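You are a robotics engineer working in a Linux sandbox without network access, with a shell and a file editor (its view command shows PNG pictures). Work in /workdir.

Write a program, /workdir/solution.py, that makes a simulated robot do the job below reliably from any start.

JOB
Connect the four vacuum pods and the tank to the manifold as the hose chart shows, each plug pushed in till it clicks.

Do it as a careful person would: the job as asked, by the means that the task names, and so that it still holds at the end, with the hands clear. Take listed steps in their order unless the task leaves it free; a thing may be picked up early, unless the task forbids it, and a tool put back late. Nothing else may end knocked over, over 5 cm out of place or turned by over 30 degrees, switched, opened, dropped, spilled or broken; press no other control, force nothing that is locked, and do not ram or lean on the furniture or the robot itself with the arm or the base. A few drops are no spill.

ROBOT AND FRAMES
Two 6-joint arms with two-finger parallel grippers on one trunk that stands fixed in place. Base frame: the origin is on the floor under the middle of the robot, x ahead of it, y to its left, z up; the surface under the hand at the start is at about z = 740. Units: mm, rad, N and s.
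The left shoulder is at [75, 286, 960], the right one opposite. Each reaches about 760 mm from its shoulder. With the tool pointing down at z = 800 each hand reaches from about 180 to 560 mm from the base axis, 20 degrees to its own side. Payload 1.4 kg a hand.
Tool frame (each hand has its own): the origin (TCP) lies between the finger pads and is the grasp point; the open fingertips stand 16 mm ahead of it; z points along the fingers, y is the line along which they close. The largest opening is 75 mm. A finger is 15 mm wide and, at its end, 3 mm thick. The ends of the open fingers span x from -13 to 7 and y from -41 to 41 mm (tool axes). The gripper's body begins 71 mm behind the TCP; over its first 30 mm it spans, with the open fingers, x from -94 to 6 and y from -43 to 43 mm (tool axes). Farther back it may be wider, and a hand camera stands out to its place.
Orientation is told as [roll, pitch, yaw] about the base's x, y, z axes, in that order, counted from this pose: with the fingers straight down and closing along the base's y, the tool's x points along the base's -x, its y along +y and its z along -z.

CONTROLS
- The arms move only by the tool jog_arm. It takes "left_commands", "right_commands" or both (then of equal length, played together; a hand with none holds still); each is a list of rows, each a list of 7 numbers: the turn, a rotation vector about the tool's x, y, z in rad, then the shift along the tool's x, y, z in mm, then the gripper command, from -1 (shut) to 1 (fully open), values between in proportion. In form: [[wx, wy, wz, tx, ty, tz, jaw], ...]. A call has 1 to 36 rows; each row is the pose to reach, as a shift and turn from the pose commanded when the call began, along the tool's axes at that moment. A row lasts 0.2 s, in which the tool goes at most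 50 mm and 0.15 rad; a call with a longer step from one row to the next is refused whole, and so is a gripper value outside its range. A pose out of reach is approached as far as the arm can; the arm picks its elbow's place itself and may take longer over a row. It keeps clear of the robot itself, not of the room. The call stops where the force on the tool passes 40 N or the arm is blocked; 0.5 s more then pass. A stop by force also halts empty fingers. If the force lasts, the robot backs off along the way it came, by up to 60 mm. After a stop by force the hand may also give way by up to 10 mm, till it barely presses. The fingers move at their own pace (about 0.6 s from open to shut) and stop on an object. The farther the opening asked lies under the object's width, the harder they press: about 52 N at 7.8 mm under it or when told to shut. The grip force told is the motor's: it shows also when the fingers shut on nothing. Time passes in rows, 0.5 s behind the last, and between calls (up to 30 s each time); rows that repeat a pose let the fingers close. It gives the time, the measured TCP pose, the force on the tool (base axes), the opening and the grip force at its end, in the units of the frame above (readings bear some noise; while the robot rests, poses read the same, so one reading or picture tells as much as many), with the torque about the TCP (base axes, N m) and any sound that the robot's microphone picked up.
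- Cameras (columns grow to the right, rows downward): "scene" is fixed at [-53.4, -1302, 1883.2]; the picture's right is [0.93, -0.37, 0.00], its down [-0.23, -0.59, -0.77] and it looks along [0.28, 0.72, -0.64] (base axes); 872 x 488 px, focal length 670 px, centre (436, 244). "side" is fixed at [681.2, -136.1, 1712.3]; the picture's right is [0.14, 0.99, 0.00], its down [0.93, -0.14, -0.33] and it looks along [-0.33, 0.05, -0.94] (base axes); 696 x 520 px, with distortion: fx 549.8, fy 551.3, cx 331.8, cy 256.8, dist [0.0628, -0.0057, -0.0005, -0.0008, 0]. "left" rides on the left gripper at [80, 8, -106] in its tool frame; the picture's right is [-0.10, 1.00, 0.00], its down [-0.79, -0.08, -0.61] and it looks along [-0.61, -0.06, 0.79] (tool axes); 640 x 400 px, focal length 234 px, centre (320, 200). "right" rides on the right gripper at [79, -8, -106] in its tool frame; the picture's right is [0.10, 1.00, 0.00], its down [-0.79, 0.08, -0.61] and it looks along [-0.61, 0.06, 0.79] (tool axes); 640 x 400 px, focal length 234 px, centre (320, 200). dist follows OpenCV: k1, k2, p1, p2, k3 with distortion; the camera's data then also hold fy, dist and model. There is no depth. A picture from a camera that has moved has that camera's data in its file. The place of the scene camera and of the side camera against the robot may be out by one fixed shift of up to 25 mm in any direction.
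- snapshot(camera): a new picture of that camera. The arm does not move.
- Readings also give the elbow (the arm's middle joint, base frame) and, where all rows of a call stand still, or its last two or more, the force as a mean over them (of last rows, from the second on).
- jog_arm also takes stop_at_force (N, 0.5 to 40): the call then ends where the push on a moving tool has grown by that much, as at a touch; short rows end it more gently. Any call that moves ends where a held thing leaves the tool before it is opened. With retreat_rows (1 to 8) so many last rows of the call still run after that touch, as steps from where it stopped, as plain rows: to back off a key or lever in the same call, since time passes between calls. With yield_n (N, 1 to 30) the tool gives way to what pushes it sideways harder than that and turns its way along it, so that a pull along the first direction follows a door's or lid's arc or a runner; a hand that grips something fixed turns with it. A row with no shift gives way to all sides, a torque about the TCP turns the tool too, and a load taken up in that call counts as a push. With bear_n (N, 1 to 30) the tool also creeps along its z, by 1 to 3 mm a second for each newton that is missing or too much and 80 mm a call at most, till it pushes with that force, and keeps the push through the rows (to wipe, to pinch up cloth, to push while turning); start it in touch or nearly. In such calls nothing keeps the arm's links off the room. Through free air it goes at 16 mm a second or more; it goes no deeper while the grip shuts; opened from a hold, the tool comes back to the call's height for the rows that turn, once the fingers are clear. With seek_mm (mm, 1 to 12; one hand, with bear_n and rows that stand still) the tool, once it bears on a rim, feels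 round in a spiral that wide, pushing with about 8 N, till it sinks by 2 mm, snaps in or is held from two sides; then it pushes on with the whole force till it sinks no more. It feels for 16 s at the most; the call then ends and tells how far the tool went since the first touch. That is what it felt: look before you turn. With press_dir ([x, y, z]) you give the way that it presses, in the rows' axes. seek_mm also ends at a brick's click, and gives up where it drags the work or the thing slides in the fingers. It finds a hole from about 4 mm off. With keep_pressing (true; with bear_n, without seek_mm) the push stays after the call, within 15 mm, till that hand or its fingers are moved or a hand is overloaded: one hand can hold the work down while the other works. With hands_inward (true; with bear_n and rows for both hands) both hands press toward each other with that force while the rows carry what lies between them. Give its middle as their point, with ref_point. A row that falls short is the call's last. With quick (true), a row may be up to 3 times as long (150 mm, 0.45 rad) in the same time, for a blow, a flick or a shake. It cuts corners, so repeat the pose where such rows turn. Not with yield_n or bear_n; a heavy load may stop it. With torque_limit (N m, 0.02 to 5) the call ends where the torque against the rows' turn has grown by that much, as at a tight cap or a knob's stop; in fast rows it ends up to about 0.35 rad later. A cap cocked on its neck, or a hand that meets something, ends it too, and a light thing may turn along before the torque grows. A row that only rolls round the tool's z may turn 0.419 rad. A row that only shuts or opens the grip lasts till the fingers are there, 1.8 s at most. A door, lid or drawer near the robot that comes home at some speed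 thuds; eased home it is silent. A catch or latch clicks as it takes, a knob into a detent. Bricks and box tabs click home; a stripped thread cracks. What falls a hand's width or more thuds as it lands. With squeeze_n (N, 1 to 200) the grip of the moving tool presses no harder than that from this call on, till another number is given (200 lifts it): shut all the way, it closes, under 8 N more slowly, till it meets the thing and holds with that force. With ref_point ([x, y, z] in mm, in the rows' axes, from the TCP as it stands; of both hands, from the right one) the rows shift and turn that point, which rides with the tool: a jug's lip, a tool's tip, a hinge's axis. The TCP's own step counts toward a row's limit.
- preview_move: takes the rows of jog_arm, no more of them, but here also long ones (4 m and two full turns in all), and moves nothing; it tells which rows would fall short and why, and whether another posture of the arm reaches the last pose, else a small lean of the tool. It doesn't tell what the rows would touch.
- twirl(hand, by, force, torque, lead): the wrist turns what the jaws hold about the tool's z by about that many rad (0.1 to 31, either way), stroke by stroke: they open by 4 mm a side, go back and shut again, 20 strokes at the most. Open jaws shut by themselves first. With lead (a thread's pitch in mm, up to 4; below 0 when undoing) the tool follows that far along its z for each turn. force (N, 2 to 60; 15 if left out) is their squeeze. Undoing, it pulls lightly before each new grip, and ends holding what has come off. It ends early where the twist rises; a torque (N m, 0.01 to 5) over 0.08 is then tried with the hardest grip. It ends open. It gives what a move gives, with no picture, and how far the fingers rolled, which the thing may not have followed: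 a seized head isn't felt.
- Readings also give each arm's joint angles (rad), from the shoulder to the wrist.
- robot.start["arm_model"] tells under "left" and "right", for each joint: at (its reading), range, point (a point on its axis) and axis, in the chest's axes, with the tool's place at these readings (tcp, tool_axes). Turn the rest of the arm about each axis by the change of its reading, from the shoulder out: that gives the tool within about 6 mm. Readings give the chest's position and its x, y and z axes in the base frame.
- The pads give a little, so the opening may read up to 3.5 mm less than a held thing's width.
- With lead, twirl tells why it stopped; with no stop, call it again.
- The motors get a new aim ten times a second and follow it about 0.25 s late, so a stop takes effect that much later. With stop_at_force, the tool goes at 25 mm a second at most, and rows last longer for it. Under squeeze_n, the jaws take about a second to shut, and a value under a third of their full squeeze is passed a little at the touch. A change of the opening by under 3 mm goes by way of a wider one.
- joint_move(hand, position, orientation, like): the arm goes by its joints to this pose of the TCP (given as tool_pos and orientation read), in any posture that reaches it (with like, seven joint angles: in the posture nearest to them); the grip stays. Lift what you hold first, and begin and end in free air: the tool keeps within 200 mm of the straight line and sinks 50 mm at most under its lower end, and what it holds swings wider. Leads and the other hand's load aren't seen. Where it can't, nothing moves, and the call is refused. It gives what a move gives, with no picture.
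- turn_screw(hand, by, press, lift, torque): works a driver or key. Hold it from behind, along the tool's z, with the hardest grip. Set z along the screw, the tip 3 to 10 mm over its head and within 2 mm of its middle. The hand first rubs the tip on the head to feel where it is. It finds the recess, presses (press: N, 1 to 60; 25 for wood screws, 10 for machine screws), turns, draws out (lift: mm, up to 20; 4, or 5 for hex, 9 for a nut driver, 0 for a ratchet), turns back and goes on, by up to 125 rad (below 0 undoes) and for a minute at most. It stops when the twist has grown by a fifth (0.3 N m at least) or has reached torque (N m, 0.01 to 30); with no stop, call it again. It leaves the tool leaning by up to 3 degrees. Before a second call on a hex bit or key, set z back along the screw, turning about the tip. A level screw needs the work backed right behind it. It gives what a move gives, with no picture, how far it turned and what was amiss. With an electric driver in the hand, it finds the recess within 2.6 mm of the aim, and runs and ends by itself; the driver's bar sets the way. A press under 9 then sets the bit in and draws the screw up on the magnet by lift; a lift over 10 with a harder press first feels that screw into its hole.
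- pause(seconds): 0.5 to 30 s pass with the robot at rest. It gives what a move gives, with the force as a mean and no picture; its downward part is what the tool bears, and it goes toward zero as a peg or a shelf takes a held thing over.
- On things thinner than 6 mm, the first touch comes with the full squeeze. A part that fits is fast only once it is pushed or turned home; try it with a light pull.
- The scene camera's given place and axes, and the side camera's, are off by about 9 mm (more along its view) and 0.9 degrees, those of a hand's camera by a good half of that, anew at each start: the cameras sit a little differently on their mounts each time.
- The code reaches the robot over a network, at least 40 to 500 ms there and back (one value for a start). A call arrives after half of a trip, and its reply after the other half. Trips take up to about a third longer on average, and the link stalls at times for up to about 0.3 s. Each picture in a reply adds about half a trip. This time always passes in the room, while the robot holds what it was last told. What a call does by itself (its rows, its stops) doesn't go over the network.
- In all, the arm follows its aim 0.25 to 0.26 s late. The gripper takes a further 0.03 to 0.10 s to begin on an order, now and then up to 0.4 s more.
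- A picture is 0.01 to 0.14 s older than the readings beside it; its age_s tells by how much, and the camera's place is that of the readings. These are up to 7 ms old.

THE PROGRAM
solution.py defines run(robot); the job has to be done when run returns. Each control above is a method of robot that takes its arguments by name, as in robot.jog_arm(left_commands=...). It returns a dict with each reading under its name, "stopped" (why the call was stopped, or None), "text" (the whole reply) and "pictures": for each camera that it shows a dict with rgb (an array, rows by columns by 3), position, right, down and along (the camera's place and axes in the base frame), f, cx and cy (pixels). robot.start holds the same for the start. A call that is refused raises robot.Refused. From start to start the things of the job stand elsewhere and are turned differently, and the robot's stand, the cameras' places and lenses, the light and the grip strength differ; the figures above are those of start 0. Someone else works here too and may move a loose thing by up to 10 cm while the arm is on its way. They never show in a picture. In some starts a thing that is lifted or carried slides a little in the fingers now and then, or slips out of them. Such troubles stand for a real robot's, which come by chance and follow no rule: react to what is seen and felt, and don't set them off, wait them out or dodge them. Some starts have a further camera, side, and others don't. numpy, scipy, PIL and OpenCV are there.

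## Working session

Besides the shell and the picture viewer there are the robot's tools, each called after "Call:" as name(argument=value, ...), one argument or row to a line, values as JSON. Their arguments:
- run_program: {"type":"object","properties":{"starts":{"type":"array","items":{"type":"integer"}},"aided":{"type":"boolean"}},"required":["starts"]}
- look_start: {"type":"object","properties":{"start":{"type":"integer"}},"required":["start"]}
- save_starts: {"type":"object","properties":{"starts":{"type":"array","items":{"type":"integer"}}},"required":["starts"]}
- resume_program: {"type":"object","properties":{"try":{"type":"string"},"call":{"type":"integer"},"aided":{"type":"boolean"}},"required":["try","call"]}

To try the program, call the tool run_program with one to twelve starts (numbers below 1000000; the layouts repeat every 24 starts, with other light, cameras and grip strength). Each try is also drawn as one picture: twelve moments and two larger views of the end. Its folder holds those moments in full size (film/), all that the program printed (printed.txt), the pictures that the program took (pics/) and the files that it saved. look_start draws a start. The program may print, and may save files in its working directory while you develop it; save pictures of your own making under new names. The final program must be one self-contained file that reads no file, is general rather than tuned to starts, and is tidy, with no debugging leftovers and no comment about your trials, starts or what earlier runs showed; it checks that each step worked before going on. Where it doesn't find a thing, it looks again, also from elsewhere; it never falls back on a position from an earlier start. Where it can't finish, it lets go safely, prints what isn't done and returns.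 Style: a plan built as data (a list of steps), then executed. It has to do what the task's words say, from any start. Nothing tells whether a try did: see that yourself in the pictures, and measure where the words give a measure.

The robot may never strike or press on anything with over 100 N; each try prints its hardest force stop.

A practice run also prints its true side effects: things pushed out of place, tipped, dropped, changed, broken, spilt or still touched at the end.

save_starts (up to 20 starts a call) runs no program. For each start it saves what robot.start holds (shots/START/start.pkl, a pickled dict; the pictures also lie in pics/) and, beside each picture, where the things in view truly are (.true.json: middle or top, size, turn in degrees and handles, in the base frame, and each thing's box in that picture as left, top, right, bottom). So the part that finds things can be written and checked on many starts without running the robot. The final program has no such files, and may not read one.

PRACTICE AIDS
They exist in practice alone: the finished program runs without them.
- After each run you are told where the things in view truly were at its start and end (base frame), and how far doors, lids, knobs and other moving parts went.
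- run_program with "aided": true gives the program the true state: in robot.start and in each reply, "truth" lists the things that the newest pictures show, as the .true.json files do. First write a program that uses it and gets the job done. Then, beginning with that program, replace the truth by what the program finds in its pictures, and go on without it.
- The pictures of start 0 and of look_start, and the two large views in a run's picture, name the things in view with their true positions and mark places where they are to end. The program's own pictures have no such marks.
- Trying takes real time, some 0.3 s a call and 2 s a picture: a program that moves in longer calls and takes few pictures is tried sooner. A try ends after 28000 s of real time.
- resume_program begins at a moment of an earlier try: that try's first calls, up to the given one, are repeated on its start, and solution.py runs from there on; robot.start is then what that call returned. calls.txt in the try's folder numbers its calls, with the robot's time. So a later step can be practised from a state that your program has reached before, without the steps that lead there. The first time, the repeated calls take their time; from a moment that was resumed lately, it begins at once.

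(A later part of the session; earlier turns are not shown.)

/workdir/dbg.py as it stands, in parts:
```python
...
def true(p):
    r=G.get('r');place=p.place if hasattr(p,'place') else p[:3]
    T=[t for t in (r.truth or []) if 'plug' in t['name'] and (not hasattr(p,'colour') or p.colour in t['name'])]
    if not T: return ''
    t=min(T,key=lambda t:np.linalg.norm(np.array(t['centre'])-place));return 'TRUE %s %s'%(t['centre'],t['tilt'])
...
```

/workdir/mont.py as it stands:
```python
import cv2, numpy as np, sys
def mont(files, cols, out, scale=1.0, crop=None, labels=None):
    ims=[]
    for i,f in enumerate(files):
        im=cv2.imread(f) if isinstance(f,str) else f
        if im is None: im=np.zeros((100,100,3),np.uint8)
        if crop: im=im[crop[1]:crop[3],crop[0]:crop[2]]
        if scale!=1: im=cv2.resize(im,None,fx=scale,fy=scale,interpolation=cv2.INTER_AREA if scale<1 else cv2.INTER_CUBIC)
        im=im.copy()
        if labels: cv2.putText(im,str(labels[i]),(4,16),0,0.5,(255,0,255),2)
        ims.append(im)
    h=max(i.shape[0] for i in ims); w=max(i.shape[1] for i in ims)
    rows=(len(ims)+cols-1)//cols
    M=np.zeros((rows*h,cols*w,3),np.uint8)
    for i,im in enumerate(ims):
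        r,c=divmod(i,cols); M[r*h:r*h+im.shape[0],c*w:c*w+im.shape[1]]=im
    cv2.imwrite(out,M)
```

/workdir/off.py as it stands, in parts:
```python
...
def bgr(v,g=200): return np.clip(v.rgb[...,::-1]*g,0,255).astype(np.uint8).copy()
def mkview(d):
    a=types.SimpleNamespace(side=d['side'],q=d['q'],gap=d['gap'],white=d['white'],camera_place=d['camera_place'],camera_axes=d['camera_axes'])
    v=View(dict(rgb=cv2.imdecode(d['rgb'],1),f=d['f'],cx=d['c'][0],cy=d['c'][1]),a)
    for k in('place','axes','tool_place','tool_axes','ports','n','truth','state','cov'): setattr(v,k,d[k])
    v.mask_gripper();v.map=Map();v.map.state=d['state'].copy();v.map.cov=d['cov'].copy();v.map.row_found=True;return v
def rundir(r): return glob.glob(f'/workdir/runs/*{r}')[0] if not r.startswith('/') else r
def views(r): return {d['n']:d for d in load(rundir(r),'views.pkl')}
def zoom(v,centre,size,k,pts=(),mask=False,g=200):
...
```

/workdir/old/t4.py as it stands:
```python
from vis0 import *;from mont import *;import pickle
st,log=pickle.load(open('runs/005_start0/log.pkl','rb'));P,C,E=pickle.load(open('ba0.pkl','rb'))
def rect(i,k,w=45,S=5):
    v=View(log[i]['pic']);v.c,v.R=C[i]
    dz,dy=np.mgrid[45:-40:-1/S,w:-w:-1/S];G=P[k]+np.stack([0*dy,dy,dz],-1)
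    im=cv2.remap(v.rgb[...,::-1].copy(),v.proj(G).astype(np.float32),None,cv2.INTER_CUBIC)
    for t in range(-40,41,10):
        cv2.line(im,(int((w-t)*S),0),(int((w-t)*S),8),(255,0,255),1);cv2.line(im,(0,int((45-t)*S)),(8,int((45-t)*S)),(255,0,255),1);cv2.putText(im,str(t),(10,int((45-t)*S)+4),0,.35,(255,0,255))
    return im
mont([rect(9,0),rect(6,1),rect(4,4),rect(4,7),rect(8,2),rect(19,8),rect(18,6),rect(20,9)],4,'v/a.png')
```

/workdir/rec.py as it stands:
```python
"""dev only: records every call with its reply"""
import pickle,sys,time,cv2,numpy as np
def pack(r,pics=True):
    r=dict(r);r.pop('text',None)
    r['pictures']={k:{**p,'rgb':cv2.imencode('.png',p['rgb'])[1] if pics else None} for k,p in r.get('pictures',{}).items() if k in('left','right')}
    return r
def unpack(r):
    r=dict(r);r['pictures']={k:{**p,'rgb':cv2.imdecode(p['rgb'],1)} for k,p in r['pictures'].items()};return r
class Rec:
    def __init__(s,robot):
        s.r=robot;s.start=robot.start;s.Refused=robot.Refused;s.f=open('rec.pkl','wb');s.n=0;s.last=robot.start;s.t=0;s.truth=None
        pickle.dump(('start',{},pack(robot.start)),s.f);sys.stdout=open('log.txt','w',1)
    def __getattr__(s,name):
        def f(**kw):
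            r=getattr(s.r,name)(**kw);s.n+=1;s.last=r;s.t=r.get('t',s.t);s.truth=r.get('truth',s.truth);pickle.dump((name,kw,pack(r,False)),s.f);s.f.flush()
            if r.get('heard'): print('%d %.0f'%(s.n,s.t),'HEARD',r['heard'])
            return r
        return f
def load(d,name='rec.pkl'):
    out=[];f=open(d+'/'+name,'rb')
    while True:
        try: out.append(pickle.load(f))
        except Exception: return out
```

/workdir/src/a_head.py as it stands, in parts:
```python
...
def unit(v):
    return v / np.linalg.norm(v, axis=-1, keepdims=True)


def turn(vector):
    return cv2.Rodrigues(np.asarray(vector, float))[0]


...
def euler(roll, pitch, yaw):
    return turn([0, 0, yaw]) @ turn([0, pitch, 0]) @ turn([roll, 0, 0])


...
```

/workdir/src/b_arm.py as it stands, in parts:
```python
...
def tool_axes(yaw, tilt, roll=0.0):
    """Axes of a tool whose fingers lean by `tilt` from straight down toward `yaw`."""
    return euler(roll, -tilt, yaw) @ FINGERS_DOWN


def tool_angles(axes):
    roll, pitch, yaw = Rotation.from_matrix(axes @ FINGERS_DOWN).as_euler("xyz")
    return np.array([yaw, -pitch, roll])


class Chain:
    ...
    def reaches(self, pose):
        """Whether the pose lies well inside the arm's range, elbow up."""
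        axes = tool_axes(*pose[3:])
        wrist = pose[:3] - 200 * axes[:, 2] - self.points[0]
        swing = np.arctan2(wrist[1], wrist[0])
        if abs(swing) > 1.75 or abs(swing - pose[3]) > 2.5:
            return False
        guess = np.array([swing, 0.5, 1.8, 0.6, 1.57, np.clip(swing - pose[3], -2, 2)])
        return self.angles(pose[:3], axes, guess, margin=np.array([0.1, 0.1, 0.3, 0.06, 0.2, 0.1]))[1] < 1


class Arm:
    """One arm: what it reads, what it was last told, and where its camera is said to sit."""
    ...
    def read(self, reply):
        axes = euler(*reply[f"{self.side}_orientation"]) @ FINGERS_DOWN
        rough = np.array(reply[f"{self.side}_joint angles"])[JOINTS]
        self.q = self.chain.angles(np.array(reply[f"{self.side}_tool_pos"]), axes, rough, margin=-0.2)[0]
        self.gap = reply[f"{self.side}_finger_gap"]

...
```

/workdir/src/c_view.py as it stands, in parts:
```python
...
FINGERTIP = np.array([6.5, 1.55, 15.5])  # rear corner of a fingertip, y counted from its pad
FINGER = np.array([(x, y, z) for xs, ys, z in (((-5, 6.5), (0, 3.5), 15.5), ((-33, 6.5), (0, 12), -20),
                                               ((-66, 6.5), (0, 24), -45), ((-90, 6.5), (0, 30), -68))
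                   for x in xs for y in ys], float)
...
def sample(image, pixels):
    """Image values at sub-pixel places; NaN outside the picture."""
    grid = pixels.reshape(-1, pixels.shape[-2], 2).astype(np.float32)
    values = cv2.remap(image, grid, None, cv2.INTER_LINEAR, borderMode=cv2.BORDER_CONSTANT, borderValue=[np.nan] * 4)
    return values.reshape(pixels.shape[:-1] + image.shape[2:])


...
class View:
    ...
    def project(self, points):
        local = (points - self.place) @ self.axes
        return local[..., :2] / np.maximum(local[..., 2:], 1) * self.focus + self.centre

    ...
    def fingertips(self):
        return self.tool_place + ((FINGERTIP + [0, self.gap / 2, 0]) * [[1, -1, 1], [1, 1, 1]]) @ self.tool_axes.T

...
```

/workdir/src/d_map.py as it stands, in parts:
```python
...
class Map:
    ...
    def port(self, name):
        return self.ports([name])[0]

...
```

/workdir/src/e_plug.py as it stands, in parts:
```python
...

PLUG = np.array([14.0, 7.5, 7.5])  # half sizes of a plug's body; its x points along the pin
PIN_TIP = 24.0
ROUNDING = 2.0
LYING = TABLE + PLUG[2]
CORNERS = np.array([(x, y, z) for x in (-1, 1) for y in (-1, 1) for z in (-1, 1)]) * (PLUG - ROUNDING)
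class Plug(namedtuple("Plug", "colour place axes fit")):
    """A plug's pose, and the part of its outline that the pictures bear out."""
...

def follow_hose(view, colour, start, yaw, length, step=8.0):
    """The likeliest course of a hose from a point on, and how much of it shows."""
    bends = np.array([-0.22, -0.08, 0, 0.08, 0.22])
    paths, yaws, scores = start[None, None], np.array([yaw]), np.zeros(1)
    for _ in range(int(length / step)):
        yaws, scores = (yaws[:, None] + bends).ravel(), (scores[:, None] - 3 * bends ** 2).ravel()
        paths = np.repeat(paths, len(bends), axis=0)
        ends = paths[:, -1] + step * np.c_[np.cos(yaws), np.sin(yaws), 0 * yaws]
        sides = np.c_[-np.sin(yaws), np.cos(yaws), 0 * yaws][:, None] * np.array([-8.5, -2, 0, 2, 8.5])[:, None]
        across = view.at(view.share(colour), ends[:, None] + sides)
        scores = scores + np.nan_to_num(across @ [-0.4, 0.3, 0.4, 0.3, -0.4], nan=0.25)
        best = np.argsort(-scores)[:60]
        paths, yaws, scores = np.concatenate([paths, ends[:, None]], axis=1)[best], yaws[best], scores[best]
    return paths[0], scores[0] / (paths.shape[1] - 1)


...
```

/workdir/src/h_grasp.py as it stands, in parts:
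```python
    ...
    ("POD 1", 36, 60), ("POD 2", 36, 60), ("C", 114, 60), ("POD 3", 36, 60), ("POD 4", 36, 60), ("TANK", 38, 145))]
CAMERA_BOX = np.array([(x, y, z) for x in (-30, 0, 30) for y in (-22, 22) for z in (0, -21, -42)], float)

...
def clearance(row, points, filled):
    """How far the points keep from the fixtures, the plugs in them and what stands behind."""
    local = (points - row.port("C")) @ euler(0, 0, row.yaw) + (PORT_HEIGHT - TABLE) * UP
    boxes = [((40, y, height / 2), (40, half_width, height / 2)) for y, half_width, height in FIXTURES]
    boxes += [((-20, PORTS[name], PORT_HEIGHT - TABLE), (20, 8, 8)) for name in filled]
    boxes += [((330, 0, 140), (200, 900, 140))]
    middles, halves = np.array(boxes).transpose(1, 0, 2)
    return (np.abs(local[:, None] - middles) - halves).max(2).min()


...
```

```bash
cd /workdir && python - <<'E'
import json
T=json.load(open('shots/0/pics/000_side.true.json')) if __import__('os').path.exists('shots/0/pics/000_side.true.json') else None
print(T if not isinstance(T,list) else T[:4])
E
ls shots/0 shots/0/pics shots/1/pics; cat t4.py | head -40
```

```text
{'time_s': 0.0, 'things': [{'name': 'red hose', 'centre': [384.0, -190.0, 746.0], 'corners': [[339.0, 44.0, 750.0], [396.0, -430.0, 747.0], [396.0, -430.0, 747.0], [339.0, 44.0, 750.0]], 'top_z': 750.0, 'box': [138, 244, 398, 314]}, {'name': 'red hose plug', 'centre': [330.0, 63.0, 748.0], 'size': [15.0, 15.0, 46.0], 'yaw': -66.0, 'tilt': 86, 'foot_top_z': [739.0, 757.0], 'box': [396, 233, 418, 248]}, {'name': 'red hose plug', 'centre': [397.0, -451.0, 747.0], 'size': [15.0, 15.0, 46.0], 'yaw': 107.0, 'tilt': 90, 'foot_top_z': [740.0, 755.0], 'box': [112, 309, 140, 321]}, {'name': 'yellow hose', 'centre': [265.0, -76.0, 744.0], 'corners': [[247.0, 165.0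, 747.0], [283.0, -316.0, 747.0], [283.0, -316.0, 747.0], [247.0, 165.0, 747.0]], 'top_z': 747.0, 'box': [289, 191, 452, 229]}, {'name': 'yellow hose plug', 'centre': [246.0, 185.0, 747.0], 'size': [15.0, 15.0, 46.0], 'yaw': 17.0, 'tilt': 90, 'foot_top_z': [740.0, 755.0], 'box': [450, 185, 474, 196]}, {'name': 'yellow hose plug', 'centre': [285.0, -337.0, 747.0], 'size': [15.0, 15.0, 46.0], 'yaw': 152.0, 'tilt': 90, 'foot_top_z': [740.0, 755.0], 'box': [176, 241, 190, 253]}, {'name': 'green hose', 'centre': [449.0, -162.0, 746.0], 'corners': [[438.0, -401.0, 747.0], [438.0, -401.0, 747.0], [483.0, 76.0, 747.0], [483.0, 76.0, 747.0]], 'top_z': 749.0, 'box': [156, 313, 431, 335]}, {'name': 'green hose plug', 'centre': [486.0, 97.0, 747.0], 'size': [15.0, 15.0, 46.0], 'yaw': 95.0, 'tilt': 90, 'foot_top_z': [740.0, 755.0], 'box': [430, 315, 457, 325]}, {'name': 'green hose plug', 'centre': [439.0, -422.0, 747.0], 'size': [15.0, 15.0, 46.0], 'yaw': 82.0, 'tilt': 90, 'foot_top_z': [740.0, 755.0], 'box': [130, 330, 157, 343]}, {'name': 'blue hose', 'centre': [414.0, -31.0, 744.0], 'corners': [[373.0, 206.0, 747.0], [481.0, -261.0, 747.0], [481.0, -261.0, 747.0], [373.0, 206.0, 747.0]], 'top_z': 747.0, 'box': [239, 249, 489, 347]}, {'name': 'blue hose plug', 'centre': [370.0, 227.0, 747.0], 'size': [15.0, 15.0, 46.0], 'yaw': 100.0, 'tilt': 90, 'foot_top_z': [740.0, 755.0], 'box': [488, 242, 512, 254]}, {'name': 'blue hose plug', 'centre': [489.0, -280.0, 747.0], 'size': [15.0, 15.0, 46.0], 'yaw': 139.0, 'tilt': 90, 'foot_top_z': [740.0, 755.0], 'box': [217, 344, 242, 361]}, {'name': 'black hose', 'centre': [387.0, 11.0, 746.0], 'corners': [[330.0, -220.0, 747.0], [330.0, -220.0, 747.0], [468.0, 237.0, 747.0], [468.0, 237.0, 747.0]], 'top_z': 749.0, 'box': [268, 255, 518, 300]},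 {'name': 'black hose plug', 'centre': [474.0, 256.0, 747.0], 'size': [15.0, 15.0, 46.0], 'yaw': 45.0, 'tilt': 90, 'foot_top_z': [740.0, 755.0], 'box': [517, 294, 544, 306]}, {'name': 'black hose plug', 'centre': [330.0, -241.0, 747.0], 'size': [15.0, 15.0, 46.0], 'yaw': 156.0, 'tilt': 90, 'foot_top_z': [740.0, 755.0]}, {'name': 'hose chart', 'centre': [765.0, -195.0, 873.0], 'size': [420.0, 193.0, 265.0], 'yaw': -85.0, 'tilt': 0, 'foot_top_z': [740.0, 1005.0], 'box': [140, 425, 467, 530]}]}
shots/0:
pics
start.pkl

shots/0/pics:
000_left.json
000_left.png
000_left.true.json
000_right.json
000_right.png
000_right.true.json
000_scene.json
000_scene.png
000_scene.true.json
000_side.json
000_side.png
000_side.true.json

shots/1/pics:
000_left.json
000_left.png
000_left.true.json
000_right.json
000_right.png
000_right.true.json
000_scene.json
000_scene.png
000_scene.true.json
000_side.json
000_side.png
000_side.true.json
from off import *
GOOD=('yellow','blue','red','yellow','green','blue','black','red','green','black')
for s in range(12):
    M,V,A=survey(s,(4,5,6,7,2,3));o=[];t=time.time()
    for i in (2,3,4,5,6,7):
        r=read_chart(V[i]);o.append((r[GOOD],sum(r.values())-r[GOOD]))
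    print(s,o,'%.1f'%(time.time()-t))
```

```bash
cd /workdir && python - <<'E'
import re
p='src/b_arm.py';s=open(p).read()
s=s.replace("[0.1, 0.1, 0.3, 0.06, 0.2, 0.1]","[0.1, 0.1, 0.2, 0.06, 0.2, 0.1]")
s=re.sub(r'    def drift\(self, picture\):.*?\n\n','',s,flags=re.S,count=1)
open(p,'w').write(s)
p='src/e_plug.py';s=open(p).read()
s=s.replace("PLUG = np.array([14.0, 7.5, 7.5])","PLUG = np.array([13.2, 7.05, 7.05])").replace("PIN_TIP = 24.0","PIN_TIP = 22.8").replace("LYING = TABLE + PLUG[2]","LYING = TABLE + 7.4")
open(p,'w').write(s)
p='src/h_grasp.py';s=open(p).read()
s=s.replace("""    middles, halves = np.array(boxes).transpose(1, 0, 2)
    return (np.abs(local[:, None] - middles) - halves).max(2).min()""","""    middles, halves = np.array(boxes).transpose(1, 0, 2)
    return min((np.abs(local[:, None] - middles) - halves).max(2).min(), (np.abs(points) - CHEST).max(1).min())""")
s=s.replace("CAMERA_BOX =","CHEST = (162, 470, 850)  # the hand is kept out of this corner of the robot\nCAMERA_BOX =")
open(p,'w').write(s)
E
cat > t7.py <<'E'
from off import *
import pickle
st=pickle.load(open('shots/0/start.pkl','rb'));arms=[Arm(st,s) for s in SIDES]
CH={'red':('A','POD 3'),'yellow':('POD 1','B'),'green':('C','POD 4'),'blue':('POD 2','D'),'black':('IN','TANK')}
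COL={'red':(0,0,220),'yellow':(0,200,220),'green':(0,150,0),'blue':(220,80,0),'black':(0,0,0)}
rows={}
import os
for s in range(12):
    try: 
        L=open(rundir(f'014_start{s}')+'/printed.txt').read()
    except Exception: pass
def things(s):
    T={}
    for f in glob.glob(f'shots/{s}/pics/*.true.json'):
        for t in json.load(open(f))['things']: T[(t['name'],tuple(t['centre']))]=t
    return list(T.values())
for s in range(24):
    T=things(s);print(s,[(t['centre'],t['yaw']) for t in T if 'chart' in t['name']],sorted({t['name'] for t in T if 'hose' not in t['name']}), sum('plug' in t['name'] for t in T))
E
python t7.py; ls runs/014_start0
```

```text
0 [([765.0, -195.0, 873.0], -85.0)] [] 10
1 [([632.0, -49.0, 873.0], -78.0)] [] 10
2 [] [] 10
3 [([647.0, 43.0, 873.0], -85.0)] [] 10
4 [([701.0, -158.0, 873.0], -80.0)] [] 10
5 [] [] 10
6 [([721.0, -113.0, 873.0], -82.0)] [] 10
7 [] [] 10
8 [] [] 10
9 [] [] 10
10 [] [] 10
11 [([714.0, -10.0, 873.0], -86.0)] [] 10
12 [([704.0, -73.0, 873.0], -86.0)] [] 10
13 [([753.0, -158.0, 873.0], -95.0)] [] 10
14 [([699.0, 98.0, 873.0], -82.0)] [] 10
15 [] [] 10
16 [([670.0, -53.0, 873.0], -94.0)] [] 10
17 [([694.0, -159.0, 873.0], -81.0)] [] 10
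18 [] [] 10
19 [([716.0, -154.0, 873.0], -84.0)] [] 10
20 [([722.0, 52.0, 873.0], -92.0)] [] 10
21 [([723.0, -120.0, 873.0], -91.0)] [] 10
22 [([699.0, -74.0, 873.0], -84.0)] [] 10
23 [([634.0, 139.0, 873.0], -83.0)] [] 10
calls.txt
film
film.png
log.txt
pics
printed.txt
rec.pkl
solution.py
```

```bash
cd /workdir && ls runs/015_start0/film runs/015_start6/film | head -40; python - <<'E'
from off import *
ims=[];lab=[]
for r,ns in (('015_start0',None),('015_start6',None)):
    V=views(r);print(r,[(n,d['side'][0],int(d['tool_place'][2])) for n,d in V.items() if d['tool_place'][2]>940])
E
```

```text
runs/015_start0/film:
00_0s.png
01_28s.png
02_53s.png
03_80s.png
04_107s.png
05_138s.png
06_163s.png
07_202s.png
08_250s.png
09_310s.png
10_384s.png
11_467s.png

runs/015_start6/film:
00_0s.png
01_31s.png
02_58s.png
03_75s.png
04_97s.png
05_123s.png
06_156s.png
07_194s.png
08_244s.png
09_290s.png
10_359s.png
11_430s.png
015_start0 [(12, 'r', 1006), (13, 'l', 1006), (15, 'r', 1001), (16, 'l', 1001), (44, 'r', 1002), (45, 'l', 1000), (73, 'r', 997), (74, 'l', 999), (104, 'r', 999), (105, 'l', 1002), (115, 'r', 1001), (116, 'l', 999), (303, 'r', 999), (304, 'l', 1003), (425, 'r', 998), (426, 'l', 1000)]
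015_start6 [(11, 'r', 1009), (12, 'l', 1009), (14, 'r', 999), (15, 'l', 999), (170, 'r', 998), (171, 'l', 1011), (192, 'r', 996), (193, 'l', 1000), (234, 'r', 998), (235, 'l', 999), (275, 'r', 999), (276, 'l', 999), (286, 'r', 1056), (287, 'l', 998), (310, 'r', 1000), (311, 'l', 1000)]
```

```bash
cd /workdir && python - <<'E'
from off import *
ims=[];lab=[]
for r,ns in (('015_start0',(15,16,425,426)),('015_start6',(14,15,170,171))):
    V=views(r)
    for n in ns:
        v=mkview(V[n]);ims.append(bgr(v)[::-1,::-1]);lab.append(f'{r[-1]}:{n}')
mont([ims[k^1] for k in range(8)],2,'v/a.png',labels=[lab[k^1] for k in range(8)])
E
```

```text
(no output)
```

View /workdir/v/a.png

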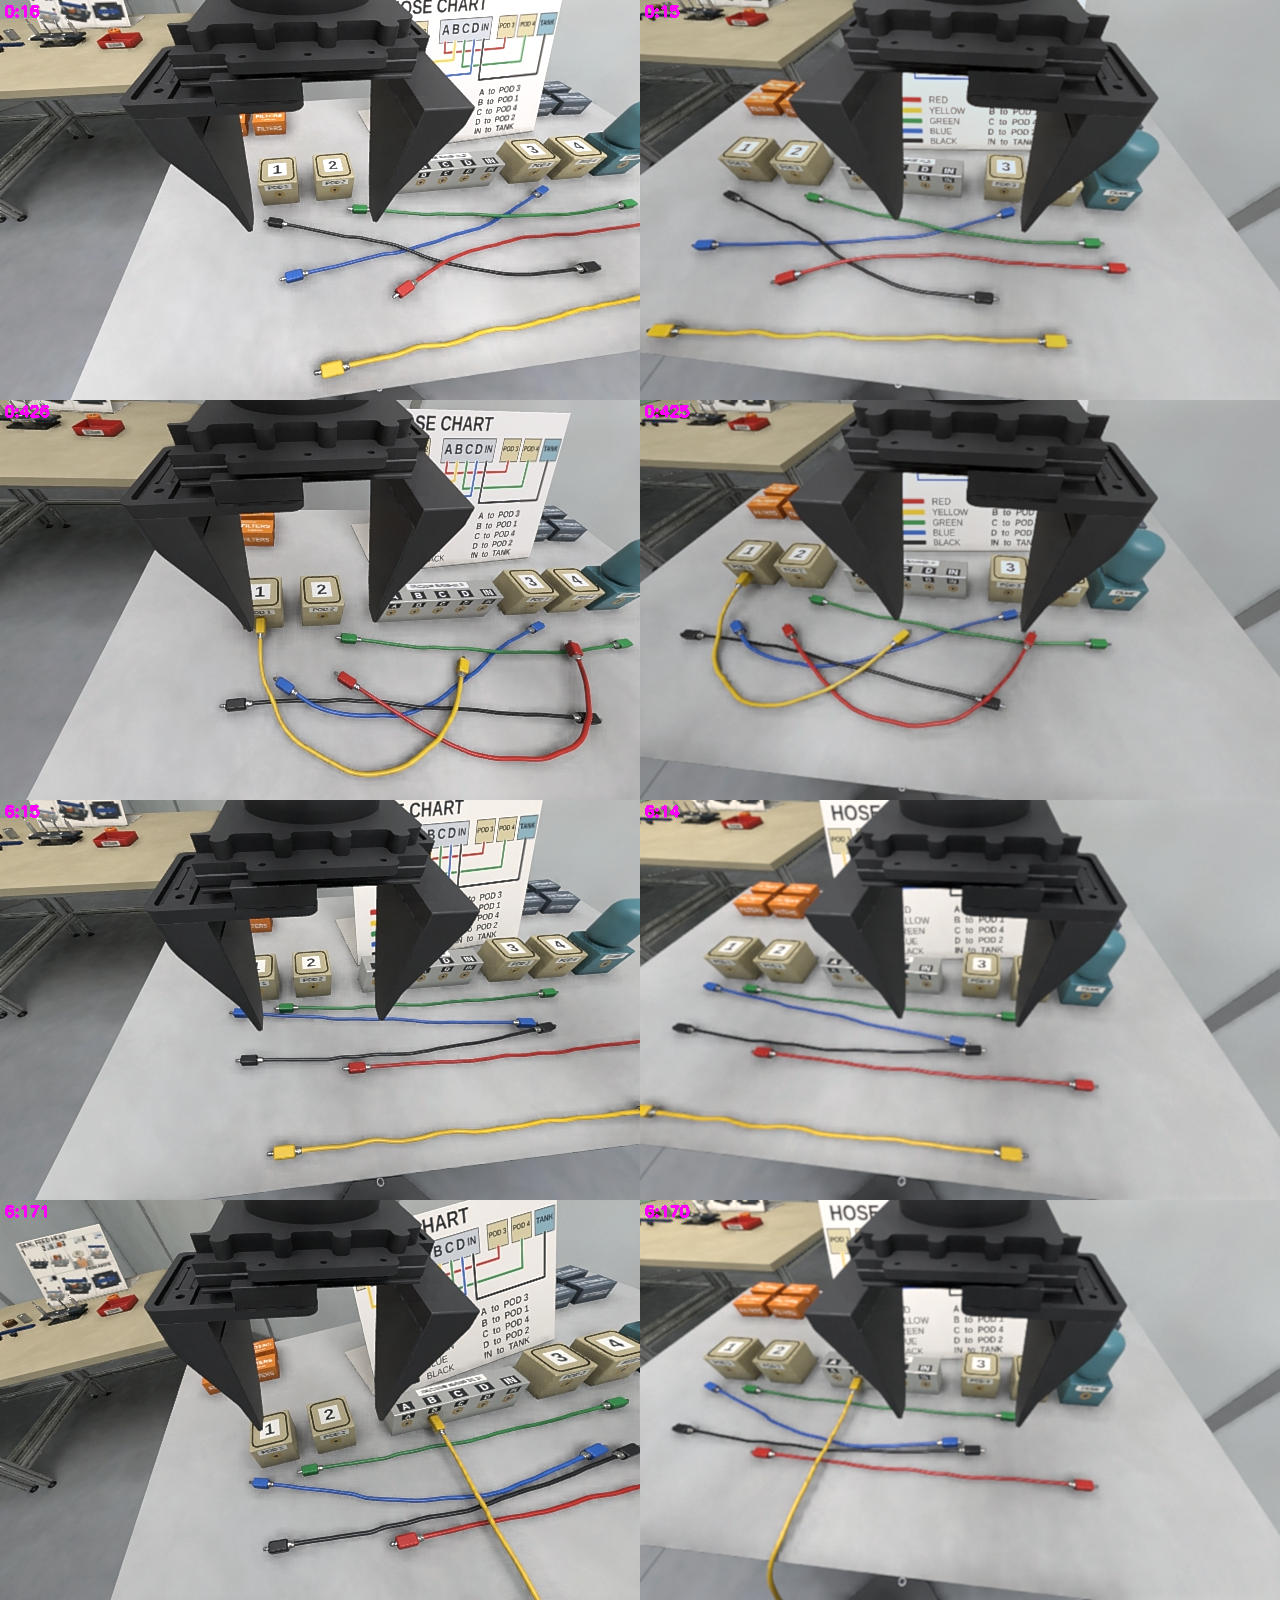

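```bash
cd /workdir && cat > t8.py <<'E'
from off import *
FERRULE=5.3
def held_edges(sight,P=PLUG,F=None):
    F=F or FERRULE
    arc=np.radians(np.linspace(-10,190,15));rim=np.c_[0*arc,np.cos(arc),np.sin(arc)]
    over=unit(np.array([-sight[2],0,sight[0]]))
    front=np.c_[np.full(7,P[0]-ROUNDING),np.linspace(-4,4,7),np.full(7,P[2]-ROUNDING)]+ROUNDING*over
    foot=np.array([(ROUNDING-P[0],y,ROUNDING-P[2]) for y in(-5,-4,4,5)])-ROUNDING*over
    return [([-P[0],0,0]+F*rim,-rim),(front,np.tile(over,(7,1))),(foot,np.tile(-over,(4,1)))]
if __name__=='__main__':
  ims=[];lab=[]
  for r,ns in (('015_start3',(42,50,277,285)),('015_start0',(39,68,143,152)),('015_start6',(60,115,158))):
    V=views(r)
    for n in ns:
        v=mkview(V[n]);c=v.project(v.tool_place)
        T=min([t for t in v.truth if 'plug' in t['name']],key=lambda t:np.linalg.norm(t['centre']-v.tool_place))
        ax=v.tool_axes@tool_axes(0,LEAN).T
        loc=(np.array(T['centre'])-v.tool_place)@ax
        print(r,n,T['name'],T['centre'],T['tilt'],loc,v.map.port('C'),np.degrees(v.map.yaw).round(1),np.degrees(tool_angles(v.tool_axes)))
        pl=v.tool_place+ax@[-0.8,0,-9.5]
        E=held_edges(unit((pl-v.place)@ax))
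        ims.append(zoom(v,c+[0,-8],(64,72),6,[(v.project(pl+e[0]@ax.T),(0,255,0)) for e in E]+[(v.project(v.fingertips()),(255,0,255))],mask=True));lab.append(f'{r[-1]}:{n} {v.arm.side} {v.gap}')
  mont(ims,4,'v/a.png',labels=lab)
E
python t8.py
```

```text
015_start3 42 red hose plug [329.0, 148.0, 798.0] 90 [ -2.83  -0.72 -10.00] [421.41  26.30 771.00] 0.2 [ 1.40 33.54 -0.68]
015_start3 50 red hose plug [350.0, 117.0, 771.0] 90 [ -1.98  -1.54 -10.24] [421.50  26.41 771.00] 0.2 [-0.30 33.71 -0.19]
015_start3 277 black hose plug [321.0, 277.0, 807.0] 91 [-6.70  0.31 -8.45] [422.58  25.21 771.00] -0.0 [ 0.60 37.29 -1.00]
015_start3 285 black hose plug [342.0, 238.0, 771.0] 91 [-5.79 -0.36 -8.01] [422.37  25.42 771.00] -0.0 [-0.11 37.23  0.05]
015_start0 39 red hose plug [450.0, 17.0, 774.0] 89 [11.27 -4.13 -8.22] [509.71 -69.42 771.00] 0.7 [-0.05 36.31 -0.29]
015_start0 68 yellow hose plug [452.0, -28.0, 770.0] 94 [ 13.59  -4.78 -10.01] [509.54 -69.59 771.00] 0.7 [ 1.10 38.44  0.19]
015_start0 143 blue hose plug [428.0, 173.0, 806.0] 92 [  9.00  -4.35 -10.36] [509.74 -69.96 771.00] 0.6 [ 0.98 36.69 -0.64]
015_start0 152 blue hose plug [449.0, 141.0, 771.0] 91 [ 9.68 -4.24 -9.64] [509.64 -69.67 771.00] 0.6 [ 1.20 36.58 -0.05]
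015_start6 60 yellow hose plug [452.0, 20.0, 769.0] 94 [  4.43   0.66 -10.52] [516.91 -26.24 771.00] -0.3 [-0.09 36.34  0.32]
015_start6 115 yellow hose plug [451.0, 19.0, 770.0] 94 [  3.74   0.85 -10.29] [516.90 -26.28 771.00] -0.3 [-0.04 36.39  0.01]
015_start6 158 yellow hose plug [452.0, 17.0, 774.0] 94 [ 4.42  0.29 -9.89] [516.87 -26.25 771.00] -0.3 [ 0.49 36.79 -0.70]
```

View /workdir/v/a.png

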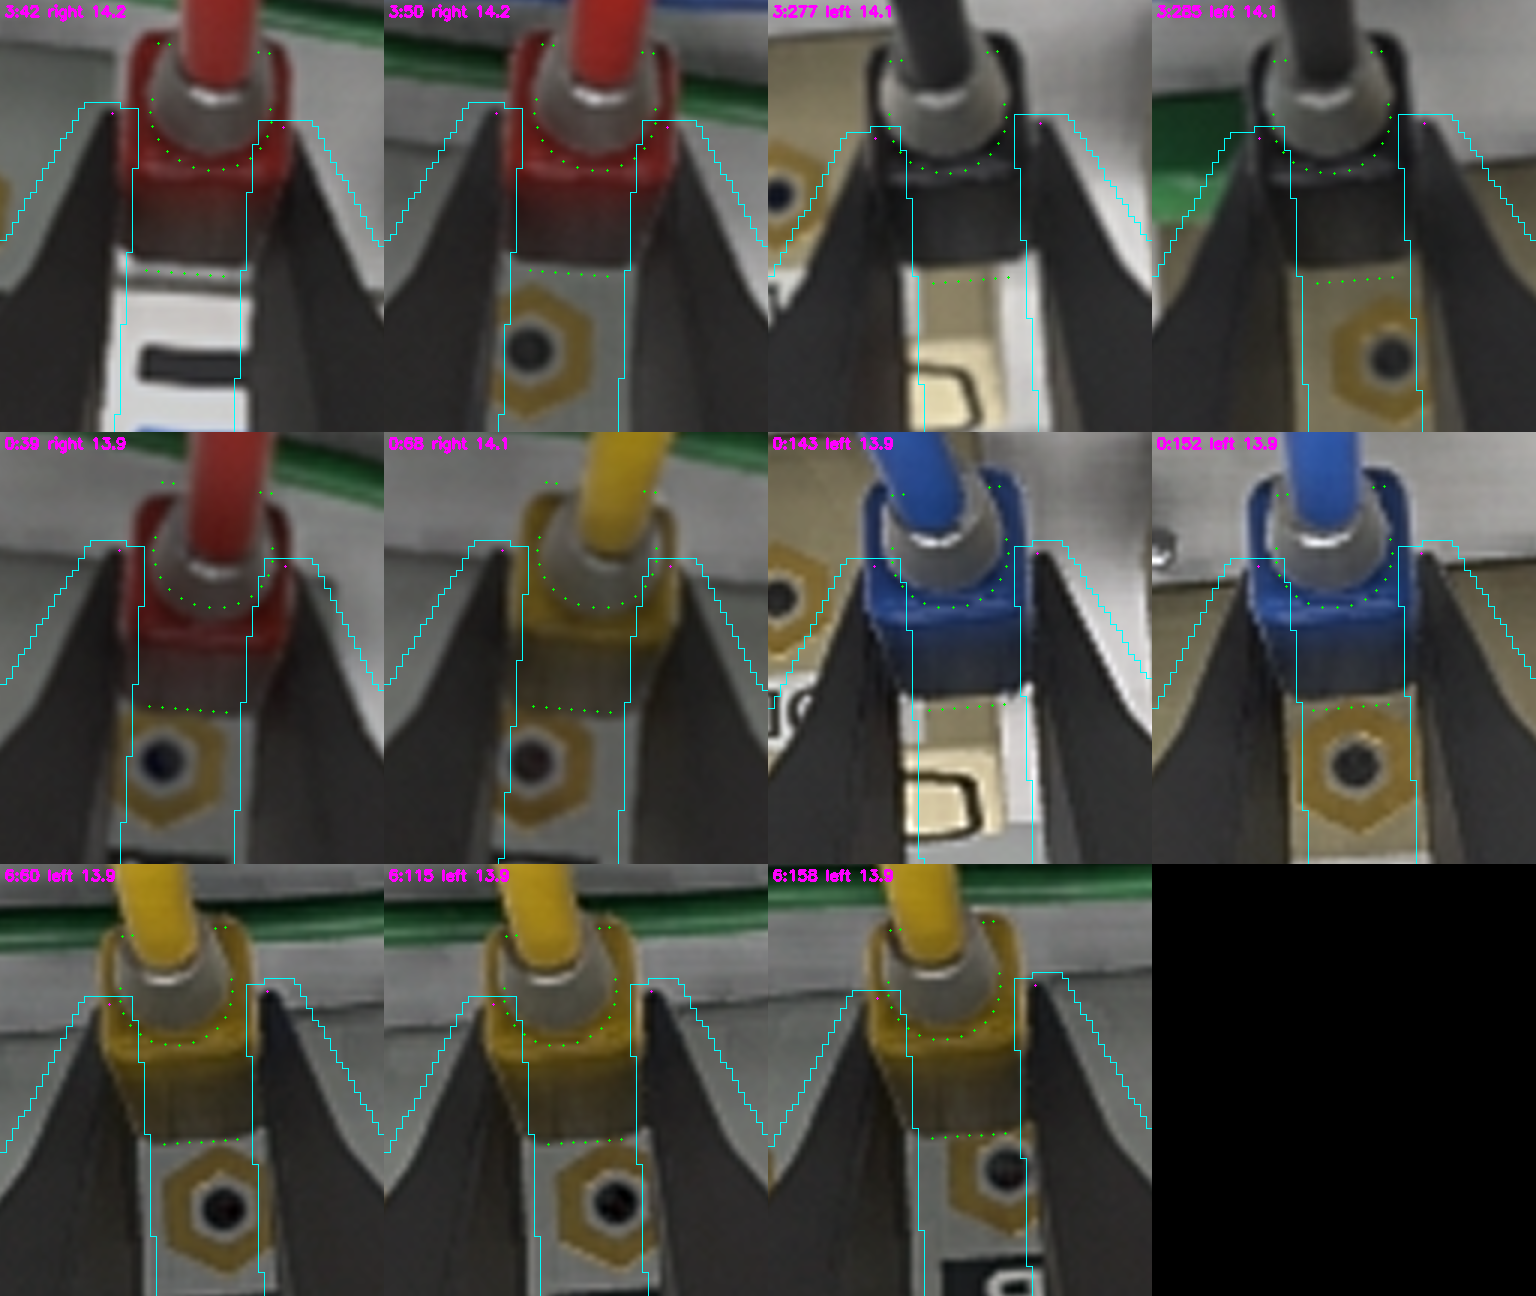

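```bash
cd /workdir && python - <<'E'
p='src/e_plug.py';s=open(p).read()
new='''def fit_held(view, held):
    """The pose, in the tool's frame, of the plug between the fingers, which shows from behind.

    The ferrule's rim gives the place of its rear end, the upper front edge that of its nose.
    """
    place, axes = view.tool_place + view.tool_axes @ held.place, view.tool_axes @ held.axes
    over = unit(np.cross(unit((place - view.place) @ axes) * [1, 0, 1], [0, 1, 0]))
    arc = np.linspace(0, np.pi, 14)
    rim = np.c_[0 * arc, np.cos(arc), np.sin(arc)]
    nose = np.outer(np.linspace(-4, 4, 7), [0, 1, 0]) + (PLUG - ROUNDING) * [1, 0, 1] + ROUNDING * over
    points, normals = np.vstack([FERRULE * rim - [PLUG[0], 0, 0], nose]), np.vstack([-rim, np.tile(over, (7, 1))])
    pale = view.rgb.min(2)
    spread = np.array([1.2, 0.6, 1.2, 0.04])  # shift along the plug's axes, and pitch
    grid = np.stack(np.meshgrid(*[np.linspace(-1, 1, n) for n in (5, 3, 13, 13)]), -1).reshape(-1, 4) * spread
    best = np.zeros(4)
    for reach, width in ((6, 1.1), (2, 0.8), (1, 0.6), (0.4, 0.6), (0.2, 0.6)):
        trials = best + reach * grid * ([1, 0.3, 1, 1] if reach > 2 else 1)
        turns = Rotation.from_rotvec(np.outer(trials[:, 3], [0, 1, 0])).as_matrix()
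        dark, bright = (sample(pale, view.project(
            place + (trials[:, None, :3] + (points + side * width * normals) @ turns.transpose(0, 2, 1)) @ axes.T))
            for side in (-1, 1))
        steps = np.nan_to_num((bright - dark) / (bright + dark + 0.3))
        edges = np.c_[steps[:, :len(rim)].mean(1), steps[:, len(rim):].mean(1)]
        score = (edges / np.maximum(edges.max(0), 0.05)).sum(1) - 0.03 * np.log1p((trials / spread) ** 2).sum(1)
        best = trials[score.argmax()]
    return Plug(held.colour, held.place + held.axes @ best[:3], held.axes @ turn([0, best[3], 0]), edges[score.argmax()].min())


def follow_hose('''
s=s.replace("def follow_hose(",new).replace("ROUNDING = 2.0","FERRULE = 5.3  # radius of the metal cone behind the body\nROUNDING = 2.0")
open(p,'w').write(s)
p='src/c_view.py';s=open(p).read()
s=s.replace("((-5, 6.5), (0, 3.5), 15.5), ((-33, 6.5), (0, 12), -20)","((-5, 6.5), (1.2, 3.5), 15.5), ((-33, 6.5), (1.2, 12), -20)").replace("((-66, 6.5), (0, 24), -45), ((-90, 6.5), (0, 30), -68)","((-66, 6.5), (1.2, 24), -45), ((-90, 6.5), (1.2, 30), -68)")
open(p,'w').write(s)
E
cat > t8.py <<'E'
from off import *
import off
TRUE={'3':(420,25),'0':(520,-75),'6':(520,-25)}
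def edges_of(v,p):
    place,axes=v.tool_place+v.tool_axes@p.place,v.tool_axes@p.axes
    over=unit(np.cross(unit((place-v.place)@axes)*[1,0,1],[0,1,0]));arc=np.linspace(0,np.pi,14);rim=np.c_[0*arc,np.cos(arc),np.sin(arc)]
    nose=np.outer(np.linspace(-4,4,7),[0,1,0])+(PLUG-ROUNDING)*[1,0,1]+ROUNDING*over
    return v.project(place+np.vstack([FERRULE*rim-[PLUG[0],0,0],nose])@axes.T)
if __name__=='__main__':
  ims=[];lab=[]
  for r,ns in (('015_start3',(42,50,70,277,285)),('015_start0',(39,68,143,152)),('015_start6',(60,115,158))):
    V=views(r)
    for n in ns:
        v=mkview(V[n]);c=v.project(v.tool_place)
        T=min([t for t in v.truth if 'plug' in t['name']],key=lambda t:np.linalg.norm(t['centre']-v.tool_place))
        A=tool_axes(0,LEAN).T
        rel=np.array(T['centre'])-[*TRUE[r[-1]],771];tp=v.map.port('C')+euler(0,0,v.map.yaw)@rel-[.8,0,0]
        loc=(tp-v.tool_place)@v.tool_axes@A
        o=[]
        for d in(0,3,-3):
            h=Plug('red',A@[loc[0]+d,0,-9.5],A,1);t=time.time();p=fit_held(v,h);w=v.tool_axes@p.axes
            o.append('%s %.1f'%((p.place@A-loc).round(1),90+np.degrees(np.arcsin(-w[2,0]))))
            if d==0: p0=p
        print(r[-1],n,T['name'][:4],T['tilt'],loc.round(1),o,'%.2f'%p0.fit,'%.2fs'%(time.time()-t))
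        ims.append(zoom(v,c+[0,-8],(64,72),6,[(edges_of(v,p0),(0,255,0))],mask=True));lab.append(f'{r[-1]}:{n} {v.arm.side} {v.gap}')
  mont(ims,4,'v/a.png',labels=lab)
E
python t8.py
```

```text
3 42 red  90 [ -2.70   0.20 -10.00] ['[-0.70 -0.60  0.20] 91.1', '[ 1.70 -0.50 -0.60] 90.6', '[ 0.50 -0.60 -0.20] 90.8'] 0.21 0.12s
3 50 red  90 [ -1.70  -0.40 -10.20] ['[-0.70  0.20  0.10] 90.5', '[-0.10  0.30 -0.10] 90.4', '[-3.60 -0.10  1.10] 91.1'] 0.19 0.08s
3 70 red  89 [ -2.20   0.10 -10.10] ['[-0.60 -0.20  0.20] 91.4', '[-1.30 -0.20  0.40] 91.6', '[-3.10 -0.50  1.10] 92.0'] 0.20 0.08s
3 277 blac 91 [-4.70  0.60 -8.50] ['[-0.70 -0.50 -0.80] 89.1', '[-0.10 -0.60 -1.00] 89.1', '[-3.20 -0.30  0.10] 89.3'] 0.25 0.08s
3 285 blac 91 [-4.20  0.10 -8.10] ['[-1.00 -0.10 -1.30] 88.8', '[-1.40  0.10 -1.10] 88.9', '[-3.20  0.20 -0.50] 88.8'] 0.21 0.09s
0 39 red  89 [-0.90  0.60 -7.90] ['[-0.60 -0.50 -0.50] 90.4', '[-2.30 -0.60  0.00] 90.6', '[-2.50 -0.70  4.30] 74.6'] 0.09 0.08s
0 68 yell 94 [ 1.90  0.10 -9.30] ['[-1.40  0.40  0.00] 86.6', '[-1.80  0.30  0.10] 86.7', '[-4.70  0.10  1.10] 87.2'] 0.09 0.08s
0 143 blue 92 [-4.60 -0.20 -9.90] ['[-1.00 -0.30  0.70] 88.8', '[-2.30 -0.20  1.20] 89.0', '[-3.00 -0.20  1.50] 89.3'] 0.25 0.08s
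0 152 blue 91 [-3.70  0.60 -9.30] ['[-4.30 -0.80  0.90] 89.3', '[-4.20 -0.80  0.90] 89.3', '[-3.10 -0.80  0.50] 89.1'] 0.21 0.08s
6 60 yell 94 [  0.80  -0.20 -10.40] ['[-3.50  0.20  1.00] 87.2', '[-3.50  0.20  1.00] 87.2', '[-3.60  0.20  1.00] 87.2'] 0.21 0.08s
6 115 yell 94 [  0.10  -0.00 -10.20] ['[-2.90  0.00  0.80] 87.1', '[-3.00  0.00  0.80] 87.2', '[-3.10  0.00  0.90] 87.2'] 0.22 0.09s
6 158 yell 94 [ 0.70 -0.60 -9.80] ['[-3.70  0.60  0.50] 86.6', '[-3.70  0.60  0.50] 86.5', '[-3.40  0.60  0.40] 86.5'] 0.18 0.08s
```

View /workdir/v/a.png

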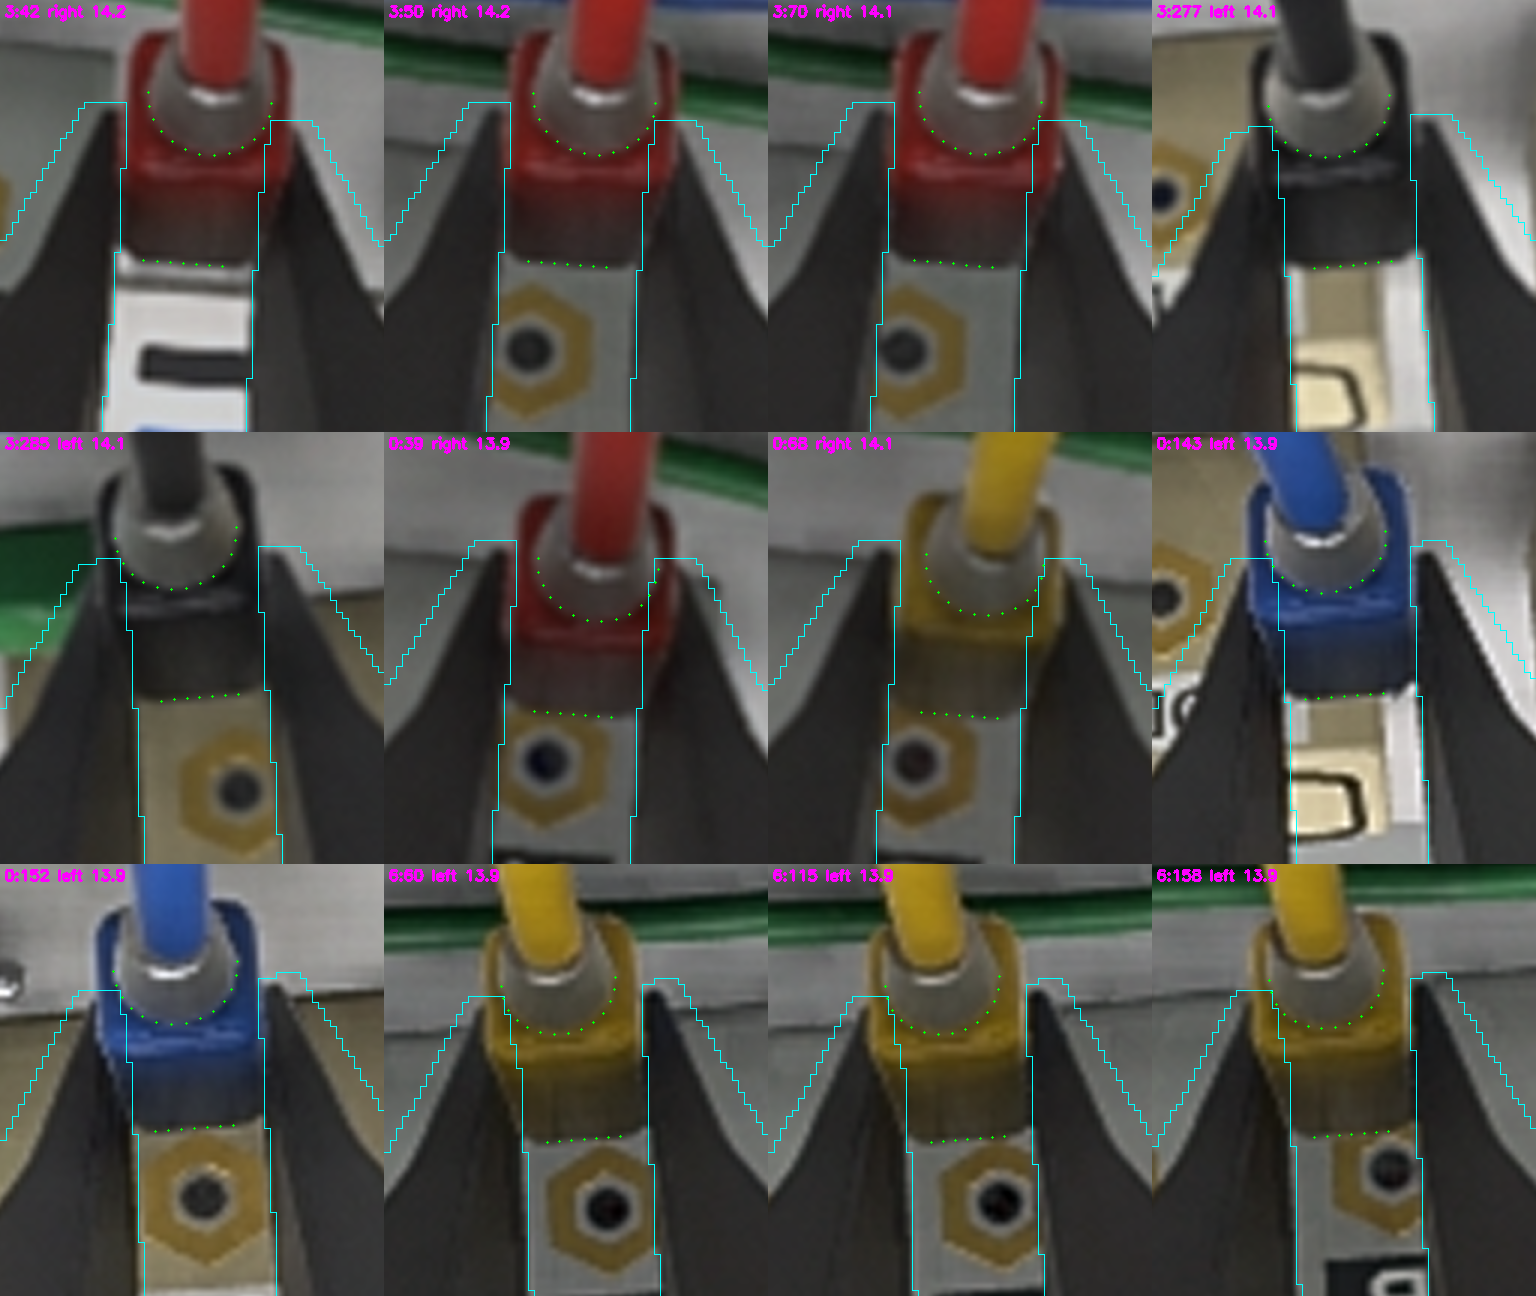

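```bash
cd /workdir && sed -i 's/FERRULE = 5.3 /FERRULE = 5.4 /' src/e_plug.py && python - <<'E'
from off import *
import re
C=Counter();ex={}
for r in('015_start0','015_start3','015_start6'):
    for i,(n,k,rep) in enumerate(load(rundir(r))):
        for a,b in rep.items():
            key=re.sub(r'[\d.]+','#',a);C[key]+=1;ex[key]=(r,i,a,str(b)[:260])
for k,c in C.items():
    if c<600: print(c,ex[k])
E
grep -v "^ *$" runs/015_start6/calls.txt | sed -n 168,174p | cut -c1-300
```

```text
3 ('015_start6', 0, 'arm_model', "{'left': {'at': [0.75573, 0.26948, 0.0, 1.5118, 1.35193, 1.57725, 0.74735], 'range': [[-2.58309, 3.01942], [-1.53589, 2.05949], [0.0, 0.0], [0.03491, 3.05433], [-1.53589, 1.53589], [0.03491, 3.10669], [-2.05949, 2.05949]], 'point': [[60.0, 300.0, -40.9], [74.5")
350 ('015_start6', 325, "left joints allow a turn about the tool's z of", '[1.745, -2.618]')
236 ('015_start6', 325, "right joints allow a turn about the tool's z of", '[2.618, -1.745]')
339 ('015_start6', 319, 'taken', '')
233 ('015_start6', 323, 'left_mean force', '[1.07, -1.8, 0.47]')
233 ('015_start6', 323, 'right_mean force', '[0.25, -0.47, 0.3]')
8 ('015_start6', 285, 'right hand out of reach, approached as far as the arm can', 'row 11 (row 11: joint 4 at its end (1 is at the shoulder); short by 10.0 mm and 0.017 rad)')
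429 ('015_start6', 325, 'stops so far', '8, the hardest at 48 N')
15 ('015_start6', 320, 'stopped in row 4 (left hand)', 'the force on the tool passed its limit at 48 N (the readings are from after the stop); the commanded pose is now the measured one')
2 ('015_start6', 165, 'heard', 'snap')
1 ('015_start6', 169, 'left hand out of reach, approached as far as the arm can', 'row 9 (row 9: joint 4 at its end (1 is at the shoulder); short by 16.0 mm and 0.035 rad)')
2 ('015_start6', 296, 'stopped in row 7 (right hand)', 'the force on the tool passed its limit at 47 N (the readings are from after the stop); the commanded pose is now the measured one')
168 219.5 s jog_arm
169 222.3 s jog_arm
170 222.7 s snapshot
171 223.3 s snapshot
172 228.4 s jog_arm
173 228.8 s snapshot
174 230.4 s pause
```

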